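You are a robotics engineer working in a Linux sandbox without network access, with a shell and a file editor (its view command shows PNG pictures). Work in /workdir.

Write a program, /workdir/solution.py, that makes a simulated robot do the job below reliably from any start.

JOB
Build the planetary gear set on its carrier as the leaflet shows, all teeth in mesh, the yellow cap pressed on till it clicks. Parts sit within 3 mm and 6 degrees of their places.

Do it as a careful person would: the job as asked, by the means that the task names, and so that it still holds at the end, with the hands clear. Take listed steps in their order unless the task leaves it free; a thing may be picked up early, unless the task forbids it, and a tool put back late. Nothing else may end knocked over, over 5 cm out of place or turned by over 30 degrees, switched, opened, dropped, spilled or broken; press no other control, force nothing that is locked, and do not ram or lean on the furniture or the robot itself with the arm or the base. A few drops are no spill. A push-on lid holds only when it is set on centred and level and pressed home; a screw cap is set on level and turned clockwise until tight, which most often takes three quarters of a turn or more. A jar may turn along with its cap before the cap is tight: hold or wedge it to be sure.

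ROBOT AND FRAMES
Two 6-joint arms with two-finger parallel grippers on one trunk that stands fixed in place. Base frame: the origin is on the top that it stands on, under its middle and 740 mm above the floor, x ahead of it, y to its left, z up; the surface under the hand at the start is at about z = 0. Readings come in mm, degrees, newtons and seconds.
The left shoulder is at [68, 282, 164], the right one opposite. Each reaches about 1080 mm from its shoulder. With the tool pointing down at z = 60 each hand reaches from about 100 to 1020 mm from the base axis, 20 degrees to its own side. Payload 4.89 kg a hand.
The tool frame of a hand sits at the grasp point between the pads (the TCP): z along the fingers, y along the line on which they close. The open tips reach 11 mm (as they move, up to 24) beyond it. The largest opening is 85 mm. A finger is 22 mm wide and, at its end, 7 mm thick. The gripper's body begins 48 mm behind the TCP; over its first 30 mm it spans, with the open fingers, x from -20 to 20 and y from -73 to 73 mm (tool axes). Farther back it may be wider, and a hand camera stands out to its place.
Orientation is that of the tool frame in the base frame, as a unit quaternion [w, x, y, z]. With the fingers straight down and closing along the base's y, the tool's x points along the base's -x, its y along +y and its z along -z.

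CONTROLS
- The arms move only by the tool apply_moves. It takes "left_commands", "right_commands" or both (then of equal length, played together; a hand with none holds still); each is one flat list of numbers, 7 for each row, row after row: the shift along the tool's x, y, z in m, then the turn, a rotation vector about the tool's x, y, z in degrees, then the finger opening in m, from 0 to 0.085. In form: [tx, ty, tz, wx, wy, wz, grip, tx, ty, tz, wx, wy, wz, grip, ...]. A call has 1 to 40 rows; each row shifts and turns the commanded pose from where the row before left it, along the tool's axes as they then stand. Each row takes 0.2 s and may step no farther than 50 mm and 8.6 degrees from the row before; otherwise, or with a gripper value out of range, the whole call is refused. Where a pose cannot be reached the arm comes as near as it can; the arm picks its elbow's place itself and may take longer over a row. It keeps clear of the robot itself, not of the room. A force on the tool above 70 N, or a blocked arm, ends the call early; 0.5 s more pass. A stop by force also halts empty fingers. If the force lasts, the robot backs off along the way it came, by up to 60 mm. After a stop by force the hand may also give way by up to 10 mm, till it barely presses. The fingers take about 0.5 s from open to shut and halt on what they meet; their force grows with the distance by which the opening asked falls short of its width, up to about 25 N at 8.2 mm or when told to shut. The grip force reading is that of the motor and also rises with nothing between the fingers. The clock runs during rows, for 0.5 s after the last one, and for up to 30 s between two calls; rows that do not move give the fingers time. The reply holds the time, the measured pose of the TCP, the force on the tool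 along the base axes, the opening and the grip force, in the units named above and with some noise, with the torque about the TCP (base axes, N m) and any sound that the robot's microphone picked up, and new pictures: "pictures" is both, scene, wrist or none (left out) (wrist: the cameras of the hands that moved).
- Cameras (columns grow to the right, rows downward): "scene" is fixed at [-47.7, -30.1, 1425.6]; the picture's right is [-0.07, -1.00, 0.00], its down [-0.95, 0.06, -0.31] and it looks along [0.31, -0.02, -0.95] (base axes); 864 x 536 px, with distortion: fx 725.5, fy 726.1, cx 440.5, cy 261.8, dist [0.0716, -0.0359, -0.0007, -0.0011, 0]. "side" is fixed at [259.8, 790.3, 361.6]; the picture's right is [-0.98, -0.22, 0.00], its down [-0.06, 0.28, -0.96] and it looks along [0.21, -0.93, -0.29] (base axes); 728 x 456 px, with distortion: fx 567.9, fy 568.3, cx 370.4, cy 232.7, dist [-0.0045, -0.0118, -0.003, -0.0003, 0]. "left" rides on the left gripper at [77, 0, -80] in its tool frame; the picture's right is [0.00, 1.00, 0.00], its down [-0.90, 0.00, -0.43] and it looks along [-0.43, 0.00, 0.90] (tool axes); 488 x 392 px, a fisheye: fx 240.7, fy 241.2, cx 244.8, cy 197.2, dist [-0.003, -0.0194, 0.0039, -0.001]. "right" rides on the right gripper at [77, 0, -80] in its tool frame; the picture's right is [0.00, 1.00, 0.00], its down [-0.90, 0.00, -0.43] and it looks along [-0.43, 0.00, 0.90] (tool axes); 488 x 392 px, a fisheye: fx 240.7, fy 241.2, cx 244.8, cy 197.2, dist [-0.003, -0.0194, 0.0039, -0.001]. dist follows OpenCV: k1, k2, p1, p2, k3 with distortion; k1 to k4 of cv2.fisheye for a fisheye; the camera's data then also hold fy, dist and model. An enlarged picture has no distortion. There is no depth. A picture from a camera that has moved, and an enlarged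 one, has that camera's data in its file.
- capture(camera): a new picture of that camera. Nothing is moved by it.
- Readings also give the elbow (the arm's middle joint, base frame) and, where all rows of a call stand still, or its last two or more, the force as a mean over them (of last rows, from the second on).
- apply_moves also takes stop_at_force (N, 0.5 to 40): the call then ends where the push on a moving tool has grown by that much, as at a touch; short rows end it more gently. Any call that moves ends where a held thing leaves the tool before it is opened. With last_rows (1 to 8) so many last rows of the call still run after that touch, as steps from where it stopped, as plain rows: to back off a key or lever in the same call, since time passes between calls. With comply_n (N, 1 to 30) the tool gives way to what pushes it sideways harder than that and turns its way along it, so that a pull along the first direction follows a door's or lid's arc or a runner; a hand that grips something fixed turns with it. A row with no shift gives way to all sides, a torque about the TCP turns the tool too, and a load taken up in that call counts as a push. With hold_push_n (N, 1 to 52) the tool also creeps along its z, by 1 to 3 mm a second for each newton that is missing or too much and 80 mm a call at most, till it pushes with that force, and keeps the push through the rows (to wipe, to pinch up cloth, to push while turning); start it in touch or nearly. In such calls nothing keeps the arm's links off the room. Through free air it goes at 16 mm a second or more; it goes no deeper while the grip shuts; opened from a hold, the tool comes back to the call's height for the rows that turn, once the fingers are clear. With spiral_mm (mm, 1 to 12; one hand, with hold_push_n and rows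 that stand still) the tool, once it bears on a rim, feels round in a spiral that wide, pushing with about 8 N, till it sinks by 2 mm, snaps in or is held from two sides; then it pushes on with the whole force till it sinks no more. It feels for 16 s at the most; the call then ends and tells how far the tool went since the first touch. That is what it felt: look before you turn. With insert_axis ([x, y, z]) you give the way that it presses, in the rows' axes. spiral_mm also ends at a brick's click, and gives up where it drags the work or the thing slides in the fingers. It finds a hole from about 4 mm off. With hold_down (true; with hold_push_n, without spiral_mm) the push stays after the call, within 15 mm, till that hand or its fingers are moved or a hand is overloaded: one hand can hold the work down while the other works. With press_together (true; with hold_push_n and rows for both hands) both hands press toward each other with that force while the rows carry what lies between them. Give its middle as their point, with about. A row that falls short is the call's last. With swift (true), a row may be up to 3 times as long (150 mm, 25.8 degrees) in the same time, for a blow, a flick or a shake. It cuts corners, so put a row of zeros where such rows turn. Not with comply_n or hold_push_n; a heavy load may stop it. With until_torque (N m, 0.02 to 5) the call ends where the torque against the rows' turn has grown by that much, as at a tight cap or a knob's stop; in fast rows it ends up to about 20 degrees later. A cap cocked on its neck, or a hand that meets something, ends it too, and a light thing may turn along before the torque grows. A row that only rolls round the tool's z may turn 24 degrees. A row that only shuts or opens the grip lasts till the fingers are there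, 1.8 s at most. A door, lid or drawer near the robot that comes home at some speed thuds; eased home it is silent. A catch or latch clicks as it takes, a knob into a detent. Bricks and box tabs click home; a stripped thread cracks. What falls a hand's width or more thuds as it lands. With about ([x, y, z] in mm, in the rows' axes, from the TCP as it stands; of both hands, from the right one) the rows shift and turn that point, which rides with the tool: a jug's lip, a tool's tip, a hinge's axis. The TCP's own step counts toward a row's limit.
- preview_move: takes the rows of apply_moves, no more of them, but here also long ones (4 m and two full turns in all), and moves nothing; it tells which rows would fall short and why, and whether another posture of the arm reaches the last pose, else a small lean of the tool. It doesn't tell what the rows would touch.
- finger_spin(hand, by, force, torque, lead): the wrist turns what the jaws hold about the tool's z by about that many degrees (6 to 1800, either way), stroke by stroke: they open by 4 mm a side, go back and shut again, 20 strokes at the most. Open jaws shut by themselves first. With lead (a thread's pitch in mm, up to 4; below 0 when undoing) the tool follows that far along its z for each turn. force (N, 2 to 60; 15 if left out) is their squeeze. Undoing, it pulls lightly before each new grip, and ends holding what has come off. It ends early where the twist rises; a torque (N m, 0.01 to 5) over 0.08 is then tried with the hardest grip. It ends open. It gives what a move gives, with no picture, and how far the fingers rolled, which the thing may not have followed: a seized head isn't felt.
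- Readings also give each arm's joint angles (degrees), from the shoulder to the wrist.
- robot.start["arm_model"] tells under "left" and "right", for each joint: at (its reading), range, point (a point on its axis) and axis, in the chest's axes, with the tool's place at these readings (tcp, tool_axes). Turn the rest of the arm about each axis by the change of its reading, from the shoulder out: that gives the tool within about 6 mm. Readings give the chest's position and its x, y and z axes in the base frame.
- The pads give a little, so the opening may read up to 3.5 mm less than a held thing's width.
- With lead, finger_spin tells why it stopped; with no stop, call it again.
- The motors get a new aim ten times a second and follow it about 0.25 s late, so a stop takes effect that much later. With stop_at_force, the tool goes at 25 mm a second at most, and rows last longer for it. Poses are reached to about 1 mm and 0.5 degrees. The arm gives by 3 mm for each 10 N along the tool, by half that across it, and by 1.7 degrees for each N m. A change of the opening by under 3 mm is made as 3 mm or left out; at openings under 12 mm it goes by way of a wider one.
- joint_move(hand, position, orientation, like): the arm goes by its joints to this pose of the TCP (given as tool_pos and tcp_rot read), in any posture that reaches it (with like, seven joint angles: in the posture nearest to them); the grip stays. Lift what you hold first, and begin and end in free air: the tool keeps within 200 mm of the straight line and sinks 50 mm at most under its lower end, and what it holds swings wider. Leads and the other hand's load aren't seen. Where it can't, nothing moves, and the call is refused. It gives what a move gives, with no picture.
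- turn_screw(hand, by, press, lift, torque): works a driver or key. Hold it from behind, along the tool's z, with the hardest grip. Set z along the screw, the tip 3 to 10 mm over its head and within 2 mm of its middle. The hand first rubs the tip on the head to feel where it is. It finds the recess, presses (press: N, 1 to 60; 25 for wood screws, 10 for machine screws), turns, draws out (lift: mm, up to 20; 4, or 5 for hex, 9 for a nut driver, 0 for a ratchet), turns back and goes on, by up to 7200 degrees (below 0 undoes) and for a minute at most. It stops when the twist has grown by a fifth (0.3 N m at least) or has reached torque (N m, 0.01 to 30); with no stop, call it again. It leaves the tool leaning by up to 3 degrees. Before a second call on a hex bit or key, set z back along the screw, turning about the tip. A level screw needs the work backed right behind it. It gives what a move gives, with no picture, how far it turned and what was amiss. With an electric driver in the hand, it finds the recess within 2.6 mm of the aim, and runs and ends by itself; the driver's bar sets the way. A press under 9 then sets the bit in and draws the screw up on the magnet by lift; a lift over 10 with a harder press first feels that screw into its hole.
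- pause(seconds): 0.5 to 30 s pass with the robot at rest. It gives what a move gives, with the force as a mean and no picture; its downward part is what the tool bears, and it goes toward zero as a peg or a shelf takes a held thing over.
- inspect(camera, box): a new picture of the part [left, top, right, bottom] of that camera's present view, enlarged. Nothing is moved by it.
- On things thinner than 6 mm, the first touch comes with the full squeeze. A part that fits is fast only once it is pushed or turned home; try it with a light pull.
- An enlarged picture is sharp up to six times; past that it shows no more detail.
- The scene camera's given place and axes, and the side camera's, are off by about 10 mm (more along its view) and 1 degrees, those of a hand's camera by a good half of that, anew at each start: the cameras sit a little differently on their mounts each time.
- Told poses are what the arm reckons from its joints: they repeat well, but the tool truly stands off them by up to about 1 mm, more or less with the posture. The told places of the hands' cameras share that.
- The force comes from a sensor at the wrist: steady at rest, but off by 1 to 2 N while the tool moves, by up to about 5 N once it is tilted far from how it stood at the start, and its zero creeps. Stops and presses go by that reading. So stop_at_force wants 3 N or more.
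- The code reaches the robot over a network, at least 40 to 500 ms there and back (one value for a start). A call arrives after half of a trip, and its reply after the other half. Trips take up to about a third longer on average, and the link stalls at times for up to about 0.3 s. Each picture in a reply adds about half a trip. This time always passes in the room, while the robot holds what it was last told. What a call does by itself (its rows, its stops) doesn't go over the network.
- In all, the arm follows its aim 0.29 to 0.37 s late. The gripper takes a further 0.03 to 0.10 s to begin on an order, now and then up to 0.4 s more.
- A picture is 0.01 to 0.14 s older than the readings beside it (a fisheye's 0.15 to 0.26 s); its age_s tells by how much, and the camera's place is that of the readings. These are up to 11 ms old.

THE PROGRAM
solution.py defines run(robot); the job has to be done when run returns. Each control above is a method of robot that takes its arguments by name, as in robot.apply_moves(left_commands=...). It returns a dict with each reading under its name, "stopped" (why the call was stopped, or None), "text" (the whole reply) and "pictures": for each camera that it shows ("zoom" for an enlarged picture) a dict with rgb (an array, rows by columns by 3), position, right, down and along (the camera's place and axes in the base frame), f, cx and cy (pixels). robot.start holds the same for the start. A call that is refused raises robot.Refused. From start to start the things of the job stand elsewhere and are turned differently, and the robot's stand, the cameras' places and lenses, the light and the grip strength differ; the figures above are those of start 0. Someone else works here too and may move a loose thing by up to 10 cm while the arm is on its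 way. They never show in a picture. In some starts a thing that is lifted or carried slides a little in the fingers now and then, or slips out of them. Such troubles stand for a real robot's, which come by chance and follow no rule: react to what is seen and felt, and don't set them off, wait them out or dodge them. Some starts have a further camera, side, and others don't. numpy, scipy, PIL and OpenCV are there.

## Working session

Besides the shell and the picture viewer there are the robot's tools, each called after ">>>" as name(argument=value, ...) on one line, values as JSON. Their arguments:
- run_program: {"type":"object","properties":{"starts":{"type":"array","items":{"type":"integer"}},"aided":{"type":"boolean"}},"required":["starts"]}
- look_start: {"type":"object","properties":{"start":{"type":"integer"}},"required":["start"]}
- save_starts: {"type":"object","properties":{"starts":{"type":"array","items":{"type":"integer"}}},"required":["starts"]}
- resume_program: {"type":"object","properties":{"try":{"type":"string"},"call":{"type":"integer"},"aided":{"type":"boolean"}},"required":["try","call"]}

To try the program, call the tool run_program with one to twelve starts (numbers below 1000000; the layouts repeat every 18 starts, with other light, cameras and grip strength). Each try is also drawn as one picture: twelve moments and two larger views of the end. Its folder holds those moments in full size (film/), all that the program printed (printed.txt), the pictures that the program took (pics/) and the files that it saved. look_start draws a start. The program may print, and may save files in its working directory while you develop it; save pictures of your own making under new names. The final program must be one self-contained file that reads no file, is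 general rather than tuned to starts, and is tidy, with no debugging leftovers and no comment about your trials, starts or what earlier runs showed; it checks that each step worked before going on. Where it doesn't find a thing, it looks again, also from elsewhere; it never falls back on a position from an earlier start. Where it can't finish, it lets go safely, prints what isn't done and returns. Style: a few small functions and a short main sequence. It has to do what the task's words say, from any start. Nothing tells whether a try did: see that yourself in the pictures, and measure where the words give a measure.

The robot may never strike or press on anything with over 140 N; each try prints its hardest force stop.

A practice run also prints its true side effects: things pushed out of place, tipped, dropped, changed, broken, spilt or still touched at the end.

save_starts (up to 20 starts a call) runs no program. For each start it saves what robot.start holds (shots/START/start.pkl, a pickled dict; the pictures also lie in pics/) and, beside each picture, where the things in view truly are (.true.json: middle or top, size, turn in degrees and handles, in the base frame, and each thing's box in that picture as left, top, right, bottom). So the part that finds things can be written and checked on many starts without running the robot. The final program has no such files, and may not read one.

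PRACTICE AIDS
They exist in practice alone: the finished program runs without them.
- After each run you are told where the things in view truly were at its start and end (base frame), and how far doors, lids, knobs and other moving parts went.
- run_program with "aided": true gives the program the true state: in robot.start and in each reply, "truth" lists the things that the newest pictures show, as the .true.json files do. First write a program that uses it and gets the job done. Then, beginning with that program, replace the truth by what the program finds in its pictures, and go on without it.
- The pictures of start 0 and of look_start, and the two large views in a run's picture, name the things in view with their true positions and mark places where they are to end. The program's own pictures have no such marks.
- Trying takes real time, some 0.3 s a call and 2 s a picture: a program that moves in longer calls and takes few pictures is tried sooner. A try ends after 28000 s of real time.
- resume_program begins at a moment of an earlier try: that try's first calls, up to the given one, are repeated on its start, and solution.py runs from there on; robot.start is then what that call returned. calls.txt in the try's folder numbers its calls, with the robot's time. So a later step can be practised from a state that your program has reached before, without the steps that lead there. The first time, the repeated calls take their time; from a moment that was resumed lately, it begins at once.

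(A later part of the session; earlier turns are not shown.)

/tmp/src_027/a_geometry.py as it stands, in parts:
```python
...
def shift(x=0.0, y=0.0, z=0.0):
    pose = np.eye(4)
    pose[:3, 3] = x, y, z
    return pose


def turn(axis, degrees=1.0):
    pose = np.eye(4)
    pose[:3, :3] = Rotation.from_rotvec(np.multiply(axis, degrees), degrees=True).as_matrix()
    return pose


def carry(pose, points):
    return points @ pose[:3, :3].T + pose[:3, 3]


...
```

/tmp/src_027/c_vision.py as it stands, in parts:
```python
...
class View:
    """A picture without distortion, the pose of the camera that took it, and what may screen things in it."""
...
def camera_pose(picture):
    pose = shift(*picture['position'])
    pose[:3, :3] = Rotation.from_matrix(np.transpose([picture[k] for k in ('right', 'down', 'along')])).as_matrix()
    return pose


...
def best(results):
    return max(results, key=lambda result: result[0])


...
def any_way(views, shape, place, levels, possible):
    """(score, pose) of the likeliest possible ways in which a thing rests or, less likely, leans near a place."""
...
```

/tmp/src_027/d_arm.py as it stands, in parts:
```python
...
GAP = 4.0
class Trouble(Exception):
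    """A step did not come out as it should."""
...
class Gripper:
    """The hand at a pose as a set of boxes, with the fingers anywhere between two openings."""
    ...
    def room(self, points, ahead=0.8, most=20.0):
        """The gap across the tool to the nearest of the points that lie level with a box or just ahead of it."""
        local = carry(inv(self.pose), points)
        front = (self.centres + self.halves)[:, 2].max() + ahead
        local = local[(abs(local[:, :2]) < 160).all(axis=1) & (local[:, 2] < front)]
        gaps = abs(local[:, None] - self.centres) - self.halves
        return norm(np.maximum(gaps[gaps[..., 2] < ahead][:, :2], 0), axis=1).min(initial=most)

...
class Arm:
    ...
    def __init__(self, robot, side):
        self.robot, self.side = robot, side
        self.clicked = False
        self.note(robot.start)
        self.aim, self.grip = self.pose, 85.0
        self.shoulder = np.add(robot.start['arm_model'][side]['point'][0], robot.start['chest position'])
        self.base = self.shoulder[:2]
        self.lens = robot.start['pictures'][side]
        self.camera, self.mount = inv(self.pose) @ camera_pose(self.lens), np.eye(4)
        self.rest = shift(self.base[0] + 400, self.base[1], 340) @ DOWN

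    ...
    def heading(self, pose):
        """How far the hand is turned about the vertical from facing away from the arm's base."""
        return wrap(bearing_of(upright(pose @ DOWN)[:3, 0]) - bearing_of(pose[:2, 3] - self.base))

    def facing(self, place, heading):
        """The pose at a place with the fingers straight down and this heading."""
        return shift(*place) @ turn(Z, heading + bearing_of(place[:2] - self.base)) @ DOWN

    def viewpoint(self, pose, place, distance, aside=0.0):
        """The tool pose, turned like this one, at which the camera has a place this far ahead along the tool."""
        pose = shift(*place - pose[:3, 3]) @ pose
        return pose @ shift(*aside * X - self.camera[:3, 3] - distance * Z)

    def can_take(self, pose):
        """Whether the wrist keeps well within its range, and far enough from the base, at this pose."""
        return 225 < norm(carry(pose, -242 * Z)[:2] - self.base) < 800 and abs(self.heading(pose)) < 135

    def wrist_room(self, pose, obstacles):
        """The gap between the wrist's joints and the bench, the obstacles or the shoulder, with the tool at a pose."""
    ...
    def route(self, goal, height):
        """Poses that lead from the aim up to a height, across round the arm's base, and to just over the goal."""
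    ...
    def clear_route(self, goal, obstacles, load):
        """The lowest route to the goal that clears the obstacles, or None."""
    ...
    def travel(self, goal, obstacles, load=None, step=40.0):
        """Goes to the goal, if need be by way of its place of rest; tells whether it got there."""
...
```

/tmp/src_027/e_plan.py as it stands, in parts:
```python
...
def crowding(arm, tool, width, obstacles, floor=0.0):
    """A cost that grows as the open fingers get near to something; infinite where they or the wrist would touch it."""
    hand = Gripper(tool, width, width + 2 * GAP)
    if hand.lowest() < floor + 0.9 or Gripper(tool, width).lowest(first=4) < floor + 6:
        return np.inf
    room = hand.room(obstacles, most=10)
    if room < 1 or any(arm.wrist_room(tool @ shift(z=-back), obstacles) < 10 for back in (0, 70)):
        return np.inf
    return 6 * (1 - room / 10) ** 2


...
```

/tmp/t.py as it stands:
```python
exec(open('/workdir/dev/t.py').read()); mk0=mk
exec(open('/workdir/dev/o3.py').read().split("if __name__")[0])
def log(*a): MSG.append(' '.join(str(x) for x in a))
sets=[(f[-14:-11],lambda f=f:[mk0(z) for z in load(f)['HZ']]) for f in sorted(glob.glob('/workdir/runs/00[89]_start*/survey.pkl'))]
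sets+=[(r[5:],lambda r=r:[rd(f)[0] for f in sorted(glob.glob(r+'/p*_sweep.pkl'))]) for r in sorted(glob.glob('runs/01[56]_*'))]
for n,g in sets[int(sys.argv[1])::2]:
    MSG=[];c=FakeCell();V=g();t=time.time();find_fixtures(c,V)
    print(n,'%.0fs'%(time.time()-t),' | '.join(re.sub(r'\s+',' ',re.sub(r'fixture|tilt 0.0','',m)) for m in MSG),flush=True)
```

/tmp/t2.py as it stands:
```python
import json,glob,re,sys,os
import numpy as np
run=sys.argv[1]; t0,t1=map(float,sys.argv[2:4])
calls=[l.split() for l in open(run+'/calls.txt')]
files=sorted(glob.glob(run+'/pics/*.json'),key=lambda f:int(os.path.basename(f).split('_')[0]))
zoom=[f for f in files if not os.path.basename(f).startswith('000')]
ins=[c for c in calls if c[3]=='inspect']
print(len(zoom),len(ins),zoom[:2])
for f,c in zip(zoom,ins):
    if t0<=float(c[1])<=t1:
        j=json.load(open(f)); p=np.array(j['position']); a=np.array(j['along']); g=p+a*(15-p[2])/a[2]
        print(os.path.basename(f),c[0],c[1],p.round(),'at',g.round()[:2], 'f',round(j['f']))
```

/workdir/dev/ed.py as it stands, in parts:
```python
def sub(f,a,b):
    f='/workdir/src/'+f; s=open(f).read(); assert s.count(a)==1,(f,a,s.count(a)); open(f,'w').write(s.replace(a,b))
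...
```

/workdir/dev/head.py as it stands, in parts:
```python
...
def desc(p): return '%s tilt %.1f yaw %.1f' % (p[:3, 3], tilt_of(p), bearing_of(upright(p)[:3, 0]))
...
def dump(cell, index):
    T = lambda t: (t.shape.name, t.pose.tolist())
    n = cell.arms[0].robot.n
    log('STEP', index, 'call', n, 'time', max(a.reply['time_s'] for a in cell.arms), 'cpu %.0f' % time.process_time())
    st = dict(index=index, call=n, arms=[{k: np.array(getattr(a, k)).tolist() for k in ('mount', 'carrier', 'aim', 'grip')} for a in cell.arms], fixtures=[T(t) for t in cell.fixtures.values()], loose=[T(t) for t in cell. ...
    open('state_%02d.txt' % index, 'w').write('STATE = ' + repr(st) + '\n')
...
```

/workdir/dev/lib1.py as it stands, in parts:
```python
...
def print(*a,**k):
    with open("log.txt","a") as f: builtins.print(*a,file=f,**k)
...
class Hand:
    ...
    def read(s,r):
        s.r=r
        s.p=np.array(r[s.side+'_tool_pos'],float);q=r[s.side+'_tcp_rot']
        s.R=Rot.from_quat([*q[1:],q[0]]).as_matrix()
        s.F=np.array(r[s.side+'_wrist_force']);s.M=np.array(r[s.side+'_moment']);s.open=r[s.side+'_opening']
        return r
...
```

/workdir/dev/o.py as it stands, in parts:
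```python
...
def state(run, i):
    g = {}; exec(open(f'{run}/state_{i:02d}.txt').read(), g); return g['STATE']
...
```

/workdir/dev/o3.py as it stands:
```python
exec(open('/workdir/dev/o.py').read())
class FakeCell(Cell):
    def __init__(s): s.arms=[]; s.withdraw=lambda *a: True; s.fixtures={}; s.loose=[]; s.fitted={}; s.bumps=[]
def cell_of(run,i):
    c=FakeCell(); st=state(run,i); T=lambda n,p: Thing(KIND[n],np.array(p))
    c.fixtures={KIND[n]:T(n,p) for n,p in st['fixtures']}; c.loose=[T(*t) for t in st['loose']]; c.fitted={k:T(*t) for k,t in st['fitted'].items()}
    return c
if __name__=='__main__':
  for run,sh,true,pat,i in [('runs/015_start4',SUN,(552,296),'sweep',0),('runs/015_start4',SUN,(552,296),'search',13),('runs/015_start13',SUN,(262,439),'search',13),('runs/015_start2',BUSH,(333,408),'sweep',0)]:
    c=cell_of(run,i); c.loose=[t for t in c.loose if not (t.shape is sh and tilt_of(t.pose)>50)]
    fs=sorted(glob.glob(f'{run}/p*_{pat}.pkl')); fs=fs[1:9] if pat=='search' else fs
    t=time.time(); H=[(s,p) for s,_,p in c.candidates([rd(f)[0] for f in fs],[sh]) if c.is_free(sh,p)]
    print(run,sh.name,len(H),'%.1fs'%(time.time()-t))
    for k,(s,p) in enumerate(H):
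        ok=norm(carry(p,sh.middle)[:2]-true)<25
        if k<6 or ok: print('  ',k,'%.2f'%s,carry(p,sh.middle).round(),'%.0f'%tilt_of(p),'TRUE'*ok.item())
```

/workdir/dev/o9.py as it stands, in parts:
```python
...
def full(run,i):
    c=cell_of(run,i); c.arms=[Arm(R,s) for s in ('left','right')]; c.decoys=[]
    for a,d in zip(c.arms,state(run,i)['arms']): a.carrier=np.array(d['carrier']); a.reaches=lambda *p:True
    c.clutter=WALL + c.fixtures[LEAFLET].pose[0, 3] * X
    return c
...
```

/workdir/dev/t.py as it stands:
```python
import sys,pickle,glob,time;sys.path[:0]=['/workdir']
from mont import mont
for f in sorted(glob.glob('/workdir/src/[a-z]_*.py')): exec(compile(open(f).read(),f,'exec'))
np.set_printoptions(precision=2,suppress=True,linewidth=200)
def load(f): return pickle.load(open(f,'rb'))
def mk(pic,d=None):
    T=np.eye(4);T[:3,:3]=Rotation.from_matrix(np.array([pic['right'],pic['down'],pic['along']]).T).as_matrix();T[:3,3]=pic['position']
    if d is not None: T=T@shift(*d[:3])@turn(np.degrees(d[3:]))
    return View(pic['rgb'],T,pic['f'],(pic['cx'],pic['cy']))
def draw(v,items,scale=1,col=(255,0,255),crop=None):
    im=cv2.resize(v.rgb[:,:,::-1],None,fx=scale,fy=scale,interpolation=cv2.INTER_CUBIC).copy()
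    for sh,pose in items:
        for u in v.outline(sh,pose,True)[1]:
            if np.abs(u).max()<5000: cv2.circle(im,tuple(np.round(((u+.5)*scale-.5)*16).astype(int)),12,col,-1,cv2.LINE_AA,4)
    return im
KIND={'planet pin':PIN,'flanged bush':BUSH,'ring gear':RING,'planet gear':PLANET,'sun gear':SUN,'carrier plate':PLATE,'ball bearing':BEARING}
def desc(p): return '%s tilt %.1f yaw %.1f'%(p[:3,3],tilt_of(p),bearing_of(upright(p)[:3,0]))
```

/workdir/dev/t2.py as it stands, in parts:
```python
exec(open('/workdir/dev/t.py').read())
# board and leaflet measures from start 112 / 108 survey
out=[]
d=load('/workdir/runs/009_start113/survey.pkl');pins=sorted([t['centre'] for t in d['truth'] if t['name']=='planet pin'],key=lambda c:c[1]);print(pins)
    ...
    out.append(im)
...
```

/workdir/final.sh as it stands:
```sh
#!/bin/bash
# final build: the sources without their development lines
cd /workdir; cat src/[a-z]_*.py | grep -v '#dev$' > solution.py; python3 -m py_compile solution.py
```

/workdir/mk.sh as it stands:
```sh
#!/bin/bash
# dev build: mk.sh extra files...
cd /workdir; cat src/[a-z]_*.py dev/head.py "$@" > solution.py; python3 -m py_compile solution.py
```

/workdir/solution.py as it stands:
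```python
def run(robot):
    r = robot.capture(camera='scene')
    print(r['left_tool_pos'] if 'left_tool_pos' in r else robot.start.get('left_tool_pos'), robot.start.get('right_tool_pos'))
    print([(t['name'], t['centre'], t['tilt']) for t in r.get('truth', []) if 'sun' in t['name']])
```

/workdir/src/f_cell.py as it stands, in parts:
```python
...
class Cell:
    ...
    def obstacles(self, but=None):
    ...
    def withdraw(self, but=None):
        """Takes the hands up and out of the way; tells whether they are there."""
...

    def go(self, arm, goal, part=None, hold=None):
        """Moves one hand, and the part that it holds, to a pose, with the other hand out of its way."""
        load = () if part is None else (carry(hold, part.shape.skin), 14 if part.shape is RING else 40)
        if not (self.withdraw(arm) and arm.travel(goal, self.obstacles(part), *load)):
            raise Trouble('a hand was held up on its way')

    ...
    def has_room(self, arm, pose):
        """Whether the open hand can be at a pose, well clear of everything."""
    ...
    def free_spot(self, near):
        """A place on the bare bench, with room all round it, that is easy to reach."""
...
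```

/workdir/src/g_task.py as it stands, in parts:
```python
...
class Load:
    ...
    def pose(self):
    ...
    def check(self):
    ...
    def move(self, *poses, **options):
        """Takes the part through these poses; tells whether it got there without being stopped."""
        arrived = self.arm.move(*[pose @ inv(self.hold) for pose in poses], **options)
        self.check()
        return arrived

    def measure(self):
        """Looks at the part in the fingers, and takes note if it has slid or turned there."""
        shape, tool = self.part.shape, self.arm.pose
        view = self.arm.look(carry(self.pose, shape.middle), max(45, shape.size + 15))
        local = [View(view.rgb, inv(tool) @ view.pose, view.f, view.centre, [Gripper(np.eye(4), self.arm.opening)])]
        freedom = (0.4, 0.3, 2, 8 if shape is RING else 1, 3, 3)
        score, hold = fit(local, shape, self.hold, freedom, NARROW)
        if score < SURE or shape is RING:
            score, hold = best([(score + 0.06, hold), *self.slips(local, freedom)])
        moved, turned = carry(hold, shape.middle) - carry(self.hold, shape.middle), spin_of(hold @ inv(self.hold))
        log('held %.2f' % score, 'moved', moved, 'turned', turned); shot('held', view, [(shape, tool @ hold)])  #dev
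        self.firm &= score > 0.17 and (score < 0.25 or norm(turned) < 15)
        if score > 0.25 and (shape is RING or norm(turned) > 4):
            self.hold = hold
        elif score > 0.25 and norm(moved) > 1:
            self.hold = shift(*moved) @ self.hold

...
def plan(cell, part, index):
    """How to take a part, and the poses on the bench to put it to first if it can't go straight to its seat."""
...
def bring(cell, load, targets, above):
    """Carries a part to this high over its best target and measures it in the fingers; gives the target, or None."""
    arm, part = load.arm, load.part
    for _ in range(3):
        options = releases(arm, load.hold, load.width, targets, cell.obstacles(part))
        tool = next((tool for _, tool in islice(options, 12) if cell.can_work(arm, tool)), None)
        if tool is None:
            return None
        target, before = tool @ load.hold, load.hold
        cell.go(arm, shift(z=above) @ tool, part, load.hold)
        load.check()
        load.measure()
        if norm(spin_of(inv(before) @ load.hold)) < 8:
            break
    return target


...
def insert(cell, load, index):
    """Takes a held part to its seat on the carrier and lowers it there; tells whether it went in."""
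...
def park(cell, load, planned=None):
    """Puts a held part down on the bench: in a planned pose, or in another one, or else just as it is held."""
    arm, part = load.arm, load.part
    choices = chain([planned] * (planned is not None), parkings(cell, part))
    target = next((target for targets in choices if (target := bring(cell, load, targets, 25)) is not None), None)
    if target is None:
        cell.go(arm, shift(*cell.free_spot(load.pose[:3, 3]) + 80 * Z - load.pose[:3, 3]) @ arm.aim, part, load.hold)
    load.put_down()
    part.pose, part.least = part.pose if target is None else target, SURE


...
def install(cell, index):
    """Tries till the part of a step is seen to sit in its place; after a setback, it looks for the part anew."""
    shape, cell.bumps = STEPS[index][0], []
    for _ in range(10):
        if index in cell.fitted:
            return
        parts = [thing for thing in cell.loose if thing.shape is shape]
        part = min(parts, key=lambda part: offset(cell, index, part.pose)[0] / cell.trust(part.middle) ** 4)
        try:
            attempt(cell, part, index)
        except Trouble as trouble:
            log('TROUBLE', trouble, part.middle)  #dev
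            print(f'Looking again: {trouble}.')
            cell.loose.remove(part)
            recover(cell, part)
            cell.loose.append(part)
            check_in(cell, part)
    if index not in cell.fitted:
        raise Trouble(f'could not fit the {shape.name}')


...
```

```bash
cd /workdir && cat > /tmp/t4.py <<'E'
exec(open('/workdir/dev/o9.py').read().split("if __name__")[0])
import json
def pic(run,n,mount):
    j=json.load(open(f'{run}/pics/{n:03d}_zoom.json')); rgb=cv2.imread(f'{run}/pics/{n:03d}_zoom.png')[:,:,::-1].copy()
    return View(rgb,camera_pose(j)@mount,j['f'],(j['cx'],j['cy']))
run='runs/028_start205'; c=full(run,13); part=[t for t in c.loose if t.shape is SUN][0]
mount=np.array(state(run,13)['arms'][0]['mount'])
views=[pic('runs/027_start205',n,mount) for n in (851,854)]
s,p=best(any_way(views,SUN,np.array([518,270,18.]),[0],lambda p:True)); print(s,desc(p)); pickle.dump(p,open('/tmp/sunp.pkl','wb'))
part.pose=p
(arm,w,tool),T=plan(c,part,13); print(arm.side,desc(tool@DOWN),tool[:3,2])
arm.aim=arm.rest; arm.grip=85
poses = [arm.viewpoint(pose, part.middle, 165 + 1.2 * SUN.size, 15) for pose in (tool, arm.facing(part.middle, 0))]
poses.insert(1, tool @ shift(z=-130)); poses.append(tool@shift(z=-65))
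obs=c.obstacles()
for g in poses:
    print(desc(g@DOWN),c.has_room(arm,g),arm.clear_route(g,obs,None) is not None)
    for h in (190,300,420):
        r=arm.route(g,h); H=[Gripper(q,85) for q in r]
        print('   ',h,'room',np.array([x.room(obs,ahead=10) for x in H]).round(),'wrist',np.array([arm.wrist_room(q,obs) for q in r]).round())
E
python3 /tmp/t4.py
```

```text
Traceback (most recent call last):
  File "/tmp/t4.py", line 1, in <module>
    exec(open('/workdir/dev/o9.py').read().split("if __name__")[0])
    ~~~~^^^^^^^^^^^^^^^^^^^^^^^^^^^^^^^^^^^^^^^^^^^^^^^^^^^^^^^^^^^
  File "<string>", line 1
    exec(open('/workdir/dev/o3.py').read().split("
                                                 ^
SyntaxError: unterminated string literal (detected at line 1)
```

```bash
cd /workdir && sed -i "1s|.*|exec(open('/workdir/dev/o9.py').read().split('\\\\nif __name__')[0])|" /tmp/t4.py && python3 /tmp/t4.py
```

```text
0.092011645 [512.86 314.62  31.68] tilt 108.3 yaw -93.0
left [515.5  260.28  34.74] tilt 20.3 yaw -87.2 [-0.02  0.35 -0.94]
[518.8  178.   118.92] tilt 20.3 yaw -87.2 False True
    190 room [20. 20. 20. 20. 20. 20. 20. 20. 20. 20. 20. 20. 20.] wrist [186. 175. 163. 152. 143. 134. 127. 122. 119. 118. 118. 120. 124.]
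    300 room [20. 20. 20. 20. 20. 20. 20. 20. 20. 20. 20. 20. 20.] wrist [186. 174. 163. 153. 143. 134. 127. 122. 119. 118. 118. 120. 124.]
    420 room [20. 20. 20. 20. 20. 20. 20. 20. 20. 20. 20. 20. 20.] wrist [186. 174. 163. 152. 143. 134. 128. 123. 119. 118. 118. 120. 124.]
[517.69 215.23 156.66] tilt 20.3 yaw -87.2 True True
    190 room [20. 20. 20. 20. 20. 20. 20. 20. 20. 20. 20. 20. 20.] wrist [186. 175. 163. 152. 142. 134. 128. 123. 120. 118. 119. 121. 125.]
    300 room [20. 20. 20. 20. 20. 20. 20. 20. 20. 20. 20. 20. 20.] wrist [186. 174. 163. 153. 143. 134. 127. 123. 120. 118. 119. 121. 125.]
    420 room [20. 20. 20. 20. 20. 20. 20. 20. 20. 20. 20. 20. 20.] wrist [186. 175. 163. 152. 143. 134. 128. 123. 120. 119. 119. 121. 125.]
[574.06 261.99 148.55] tilt 0.0 yaw -17.0 True True
    190 room [20. 20. 20. 20. 20. 20. 20. 20.] wrist [186. 170. 154. 138. 121. 105.  89.  73.]
    300 room [20. 20. 20. 20. 20. 20. 20.] wrist [186. 167. 149. 129. 110.  92.  73.]
    420 room [20. 20. 20. 20. 20. 20. 20.] wrist [186. 167. 148. 129. 111.  92.  73.]
[516.6  237.75  95.7 ] tilt 20.3 yaw -87.2 True True
    190 room [20. 20. 20. 20. 20. 20. 20. 20. 20. 20. 20. 20. 20. 20.] wrist [186. 176. 165. 155. 146. 138. 131. 125. 122. 119. 119. 119. 122. 126.]
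    300 room [20. 20. 20. 20. 20. 20. 20. 20. 20. 20. 20. 20. 20. 20.] wrist [186. 175. 165. 155. 146. 138. 131. 125. 122. 119. 119. 120. 122. 126.]
    420 room [20. 20. 20. 20. 20. 20. 20. 20. 20. 20. 20. 20. 20. 20.] wrist [186. 176. 165. 155. 146. 138. 131. 126. 122. 120. 119. 120. 122. 126.]
```

```bash
cd /workdir && python3 - <<'E'
s=open('/tmp/t4.py').read()
a=s.index("mount=np.array"); b=s.index("part.pose=p")
s=s[:a]+"p=turn(Z,float(sys.argv[1]))@turn(Y,109); p=shift(524,274,0)@shift(*-carry(p,SUN.middle)[:2],-carry(p,SUN.skin)[:,2].min())@p\n"+s[b:]
s=s.replace("for h in (190,300,420)","for h in ((190,420) if arm.clear_route(g,obs,None) is None else ())")
open('/tmp/t4.py','w').write(s)
E
for a in 50 56 60; do python3 /tmp/t4.py $a; done
```

```text
left [538.38 302.91  29.36] tilt 56.3 yaw 47.1 [-0.29 -0.78 -0.55]
[594.9  395.35  41.47] tilt 56.3 yaw 47.1 False False
    190 room [20. 20. 20. 20. 20. 20. 20. 20. 20.  3.  0.  0.  0.  0.  0.  0.  0.] wrist [186. 165. 143. 123. 105.  86.  70.  54.  40.  28.  17.   9.  -1.  -7.  -9. -15. -17.]
    420 room [20. 20. 20. 20. 20. 20. 20. 20. 11.  2.  0.  0.  0.  0.  0.  0.  0.] wrist [186. 165. 144. 124. 105.  86.  70.  54.  40.  29.  16.   8.   1.  -7. -11. -14. -17.]
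[575.52 404.52 101.45] tilt 56.3 yaw 47.1 False False
    190 room [20. 20. 20. 20. 20. 20. 20. 20. 20. 14.  0.  0.  0.  0.  0.  0.  0.] wrist [186. 166. 146. 127. 109.  92.  78.  62.  50.  39.  29.  22.  14.  10.   6.   3.   3.]
    420 room [20. 20. 20. 20. 20. 20. 20. 20. 18. 14.  0.  0.  0.  0.  0.  0.  0.] wrist [186. 166. 146. 128. 110.  92.  77.  62.  50.  40.  29.  21.  15.  10.   5.   4.   3.]
[583.41 254.57 146.2 ] tilt 0.0 yaw -17.5 True True
[556.95 353.72  65.41] tilt 56.3 yaw 47.1 False False
    190 room [20. 20. 20. 20. 20. 20. 20. 20. 20. 20.  8.  8.  0.  0.  0.  0.  0.] wrist [186. 167. 148. 130. 114.  98.  84.  70.  60.  49.  40.  34.  27.  23.  22.  21.  20.]
    420 room [20. 20. 20. 20. 20. 20. 20. 20. 20. 20.  8.  8.  0.  0.  0.  0.  0.] wrist [186. 167. 148. 131. 114.  98.  83.  70.  59.  49.  40.  33.  28.  23.  22.  21.  20.]
left [535.28 304.26  29.36] tilt 56.3 yaw 53.1 [-0.2  -0.81 -0.55]
[581.83 402.1   41.47] tilt 56.3 yaw 53.1 False False
    190 room [20. 20. 20. 20. 20. 20. 20. 20. 20.  8.  8.  0.  0.  0.  0.  0.  0.] wrist [186. 166. 145. 127. 109.  92.  78.  63.  52.  41.  33.  26.  20.  18.  16.  15.  16.]
    420 room [20. 20. 20. 20. 20. 20. 20. 20. 19. 17.  8.  0.  0.  0.  0.  0.  0.] wrist [186. 165. 145. 127. 109.  92.  77.  63.  52.  42.  32.  26.  21.  18.  15.  16.  16.]
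[561.59 409.19 101.45] tilt 56.3 yaw 53.1 True False
    190 room [20. 20. 20. 20. 20. 20. 20. 20. 20. 18. 16. 10.  4.  2.  6.  7. 12.] wrist [186. 167. 148. 130. 114.  98.  85.  72.  62.  52.  46.  40.  36.  34.  34.  34.  36.]
    420 room [20. 20. 20. 20. 20. 20. 20. 20. 20. 20. 16. 12.  6.  9.  5.  5. 12.] wrist [186. 167. 148. 131. 114.  98.  85.  72.  62.  53.  46.  39.  37.  33.  33.  35.  36.]
[583.41 254.57 146.2 ] tilt 0.0 yaw -17.5 True True
[548.44 356.72  65.41] tilt 56.3 yaw 53.1 True True
left [536.51 302.57  28.23] tilt 53.8 yaw 58.5 [-0.27 -0.76 -0.59]
[583.66 400.68  44.4 ] tilt 53.8 yaw 58.5 False False
    190 room [20. 20. 20. 20. 20. 20. 20. 20. 16.  7.  4.  0.  0.  0.  0.  0.  0.  0.] wrist [186. 166. 147. 127. 110.  92.  76.  62.  49.  36.  27.  17.  11.   4.   1.  -1.  -4.  -1.]
    420 room [20. 20. 20. 20. 20. 20. 20. 20. 17. 13.  5.  0.  0.  0.  0.  0.  0.  0.] wrist [186. 166. 147. 128. 110.  93.  76.  61.  48.  36.  27.  17.  10.   5.   0.  -2.  -3.  -2.]
[571.95 401.38 104.91] tilt 53.8 yaw 58.5 False False
    190 room [20. 20. 20. 20. 20. 20. 20. 20. 20. 11.  9.  0.  0.  0.  0.  0.  0.  0.] wrist [186. 167. 148. 129. 113.  96.  80.  66.  54.  42.  34.  24.  19.  13.  10.   9.   7.  10.]
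    420 room [20. 20. 20. 20. 20. 20. 20. 20. 20. 18. 10.  0.  0.  0.  0.  0.  0.  0.] wrist [186. 167. 148. 130. 113.  96.  80.  66.  54.  42.  34.  24.  18.  14.  10.   9.   8.  10.]
[583.41 254.57 146.2 ] tilt 0.0 yaw -17.5 True True
[554.23 351.98  66.57] tilt 53.8 yaw 58.5 False False
    190 room [20. 20. 20. 20. 20. 20. 20. 20. 20. 20. 13. 11.  5.  0.  0.  0.  0.  2.  4.] wrist [186. 169. 152. 135. 120. 105.  91.  79.  67.  57.  47.  41.  33.  29.  26.  24.  23.  25.  28.]
    420 room [20. 20. 20. 20. 20. 20. 20. 20. 20. 20. 18. 10.  5.  6.  0.  0.  0.  0.  2.] wrist [186. 169. 152. 136. 120. 105.  91.  79.  67.  56.  48.  40.  33.  29.  27.  24.  23.  25.  27.]
```

```bash
cd /workdir && cat > /tmp/e.py <<'E'
import sys; sys.path.insert(0,'/workdir/dev')
from ed import sub
sub('d_arm.py',"        self.clicked = False\n","        self.clicked, self.dead_ends = False, []\n")
sub('d_arm.py','''        """Whether the wrist keeps well within its range, and far enough from the base, at this pose."""
        return 225 < norm(carry(pose, -242 * Z)[:2] - self.base) < 800 and abs(self.heading(pose)) < 135
''','''        """Whether the wrist keeps well within its range at a pose, and no pose like it has proved to have no route."""
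        return (225 < norm(carry(pose, -242 * Z)[:2] - self.base) < 800 and abs(self.heading(pose)) < 135 and
                not any(norm((pose - end)[:3, 3]) < 150 and norm((pose - end)[:3, :3]) < 0.3 for end in self.dead_ends))
''')
sub('d_arm.py','''                    return arrived
        return False
''','''                    return arrived
        self.dead_ends.append(goal)
        return False
''')
sub('e_plan.py','''    room = hand.room(obstacles, most=10)
    if room < 1 or any(arm.wrist_room(tool @ shift(z=-back), obstacles) < 10 for back in (0, 70)):
        return np.inf
''','''    room, before = hand.room(obstacles, most=10), tool @ shift(z=-70)
    if room < 1 or min(arm.wrist_room(tool, obstacles), arm.wrist_room(before, obstacles)) < 10:
        return np.inf
    if Gripper(before, width, width + 2 * GAP).room(obstacles, ahead=10) < 10:
        return np.inf
''')
sub('g_task.py','''    shape, cell.bumps = STEPS[index][0], []
    for _ in range(10):
''','''    shape, cell.bumps = STEPS[index][0], []
    for arm in cell.arms:
        arm.dead_ends = []
    for _ in range(14):
''')
sub('g_task.py','''        cell.go(arm, shift(z=above) @ tool, part, load.hold)
        load.check()
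''','''        load.travel(cell, shift(z=above) @ tool)
''')
sub('g_task.py','''        cell.go(arm, shift(*cell.free_spot(load.pose[:3, 3]) + 80 * Z - load.pose[:3, 3]) @ arm.aim, part, load.hold)
''','''        load.travel(cell, shift(*cell.free_spot(load.pose[:3, 3]) + 80 * Z - load.pose[:3, 3]) @ load.arm.aim)
''')
sub('g_task.py',"    arm, part = load.arm, load.part\n    choices","    part = load.part\n    choices")
sub('g_task.py','''    def measure(self):
''','''    def travel(self, cell, tool):
        """Takes the hand to a pose, clear of everything; the heavy ring is carried slowly."""
        skin, step = carry(self.hold, self.part.shape.skin), 14 if self.part.shape is RING else 40
        arrived = cell.withdraw(self.arm) and self.arm.travel(tool, cell.obstacles(self.part), skin, step)
        self.check()
        if not arrived:
            raise Trouble(f'the hand with the {self.part.shape.name} was held up on its way')

    def measure(self):
''')
sub('f_cell.py','''    def go(self, arm, goal, part=None, hold=None):
        """Moves one hand, and the part that it holds, to a pose, with the other hand out of its way."""
        load = () if part is None else (carry(hold, part.shape.skin), 14 if part.shape is RING else 40)
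        if not (self.withdraw(arm) and arm.travel(goal, self.obstacles(part), *load)):
''','''    def go(self, arm, goal):
        """Moves an empty hand to a pose, with the other hand out of its way."""
        if not (self.withdraw(arm) and arm.travel(goal, self.obstacles())):
''')
E
python3 /tmp/e.py; grep -n 'cell.go(\|self.go(' src/*.py | cut -c1-150; for a in 50 56 60; do python3 /tmp/t4.py $a | cut -c1-100; done
python3 - <<'E'
import subprocess
for s in (200,203):
    L=[l.split() for l in open(f'/workdir/runs/027_start{s}/calls.txt')]
    print(s,' '.join(f'{l[0]}:{float(l[1]):.0f}{l[3][0]}' for l in L[-125:-45]))
E
```

```text
src/f_cell.py:72:                    self.go(arm, pose)
src/f_cell.py:88:            self.go(arm, pose)
src/f_cell.py:173:        cell.go(arm, arm.viewpoint(pose, carrier.middle, distance, 55))
src/f_cell.py:246:        cell.go(arm, next((pose for pose in poses if cell.has_room(arm, pose)), arm.aim))
src/g_task.py:165:        cell.go(arm, next((pose for pose in poses if far and cell.has_room(arm, pose)), tool @ shift(z=-65)))
src/g_task.py:185:        cell.go(arm, tool @ shift(z=-65))
src/g_task.py:279:        cell.go(arm, arm.viewpoint(arm.facing(centre, heading + swing), np.r_[centre[:2], 60], 190, 70))
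src/g_task.py:369:    cell.go(arm, shift(z=25) @ home)
left [534.69 292.14  31.84] tilt 23.2 yaw 51.5 [-0.09 -0.38 -0.92]
[574.42 366.99 113.6 ] tilt 23.2 yaw 51.5 True True
[546.94 341.84 151.34] tilt 23.2 yaw 51.5 True True
[583.41 254.57 146.2 ] tilt 0.0 yaw -17.5 True True
[540.82 316.99  91.59] tilt 23.2 yaw 51.5 True True
left [535.28 304.26  29.36] tilt 56.3 yaw 53.1 [-0.2  -0.81 -0.55]
[581.83 402.1   41.47] tilt 56.3 yaw 53.1 False False
    190 room [20. 20. 20. 20. 20. 20. 20. 20. 20.  8.  8.  0.  0.  0.  0.  0.  0.] wrist [186. 166. 
    420 room [20. 20. 20. 20. 20. 20. 20. 20. 19. 17.  8.  0.  0.  0.  0.  0.  0.] wrist [186. 165. 
[561.59 409.19 101.45] tilt 56.3 yaw 53.1 True False
    190 room [20. 20. 20. 20. 20. 20. 20. 20. 20. 18. 16. 10.  4.  2.  6.  7. 12.] wrist [186. 167. 
    420 room [20. 20. 20. 20. 20. 20. 20. 20. 20. 20. 16. 12.  6.  9.  5.  5. 12.] wrist [186. 167. 
[583.41 254.57 146.2 ] tilt 0.0 yaw -17.5 True True
[548.44 356.72  65.41] tilt 56.3 yaw 53.1 True True
left [533.14 304.97  29.36] tilt 56.3 yaw 57.1 [-0.15 -0.82 -0.55]
[572.75 405.82  41.47] tilt 56.3 yaw 57.1 False True
[552.07 411.48 101.45] tilt 56.3 yaw 57.1 True True
[583.41 254.57 146.2 ] tilt 0.0 yaw -17.5 True True
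[542.61 358.23  65.41] tilt 56.3 yaw 57.1 True True
200 439:864a 440:866a 441:867i 442:871a 443:871i 444:876a 445:876p 446:877p 447:880a 448:880i 449:881p 450:883a 451:884i 452:884p 453:886a 454:888a 455:890a 456:891a 457:892p 458:895a 459:895i 460:897a 461:901a 462:903a 463:904a 464:906a 465:908a 466:908i 467:912a 468:912i 469:921a 470:921p 471:921p 472:925a 473:926i 474:926p 475:928a 476:928i 477:929p 478:931a 479:933a 480:935a 481:937a 482:939a 483:941a 484:946a 485:953a 486:953i 487:961a 488:963a 489:963i 490:967a 491:967i 492:971a 493:971i 494:976a 495:976i 496:979a 497:981a 498:981i 499:985a 500:985i 501:989a 502:989i 503:993a 504:993i 505:1001a 506:1001p 507:1006a 508:1006i 509:1006p 510:1008a 511:1009i 512:1014p 513:1014p 514:1017a 515:1018i 516:1018p 517:1020a 518:1020i
203 400:814i 401:822a 402:822p 403:823p 404:826a 405:826i 406:827p 407:830a 408:830i 409:831p 410:833a 411:835a 412:837a 413:838a 414:839p 415:842a 416:842i 417:845a 418:848a 419:850a 420:852a 421:853a 422:855a 423:856i 424:860a 425:860i 426:868a 427:869p 428:869p 429:872a 430:873i 431:874p 432:876a 433:876i 434:877p 435:879a 436:880a 437:883a 438:885a 439:887a 440:891a 441:898a 442:898i 443:906a 444:908a 445:908i 446:912a 447:912i 448:916a 449:917i 450:921a 451:921i 452:924a 453:926a 454:927i 455:930a 456:931i 457:935a 458:935i 459:939a 460:940i 461:947a 462:948p 463:951a 464:951i 465:952p 466:954a 467:954i 468:960p 469:960p 470:963a 471:963i 472:964p 473:966a 474:966i 475:967p 476:969a 477:971a 478:973a 479:975a
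```

```bash
cd /workdir && python3 /tmp/t2.py runs/027_start200 920 1030 | awk '$NF>450'; python3 /tmp/t2.py runs/027_start203 868 975 | awk '$NF>450'; f() { python3 /tmp/t2.py runs/$1 $2 $3 | awk -v r=$1 'NR>1 && $NF>450{sub(/json/,"png",$1); print "runs/" r "/pics/" $1}'; }; python3 mont.py v/b.png 6 260 $(f 027_start200 920 1019 | sed 3d | head -6) $(f 027_start203 868 967 | sed 3d | head -6)
```

```text
515_zoom.json 473 925.7 [512.  99. 191.] at [577.  44.] f 839
518_zoom.json 476 928.4 [458. 130. 172.] at [521.  91.] f 954
529_zoom.json 486 953.2 [419. -61. 251.] at [362.  35.] f 586
552_zoom.json 508 1006.1 [472.  65. 210.] at [542.   5.] f 773
555_zoom.json 511 1008.8 [518. 118. 210.] at [588.  58.] f 706
559_zoom.json 515 1017.5 [465.  54. 190.] at [564.  34.] f 839
562_zoom.json 518 1020.4 [404.  61. 165.] at [490.  45.] f 945
472_zoom.json 430 872.8 [315. 283. 203.] at [400. 253.] f 734
475_zoom.json 433 876.0 [260. 312. 184.] at [332. 276.] f 859
485_zoom.json 442 897.9 [419. -61. 251.] at [364.  35.] f 598
508_zoom.json 464 951.0 [287. 346. 211.] at [377. 317.] f 689
511_zoom.json 467 953.9 [308. 413. 211.] at [398. 384.] f 607
515_zoom.json 471 963.1 [297. 348. 202.] at [395. 323.] f 735
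518_zoom.json 474 966.2 [236. 361. 181.] at [323. 338.] f 858
```

View /workdir/v/b.png

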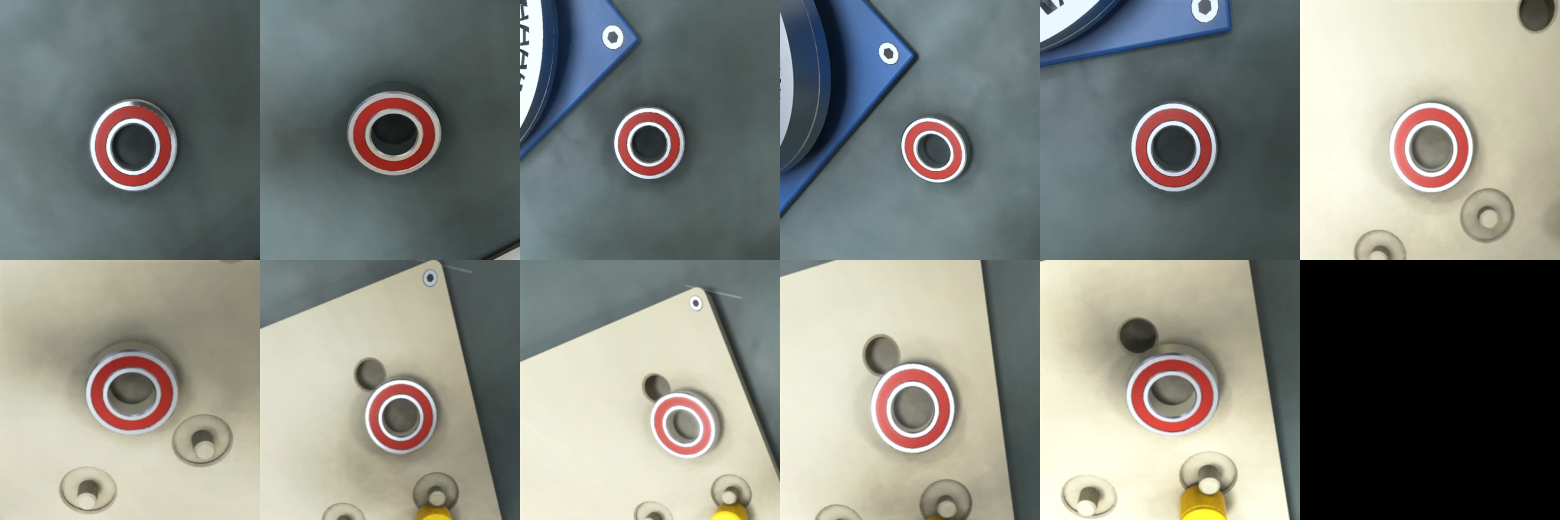

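```bash
cd /workdir && ./final.sh && python3 dev/lint.py | grep -v 'shadows .* \([xyzrs_]\|shape\)$'; awk 'length>120' solution.py; ./mk.sh
```

```text
unused globals ['_']
unused attrs set()
unused methods []
```

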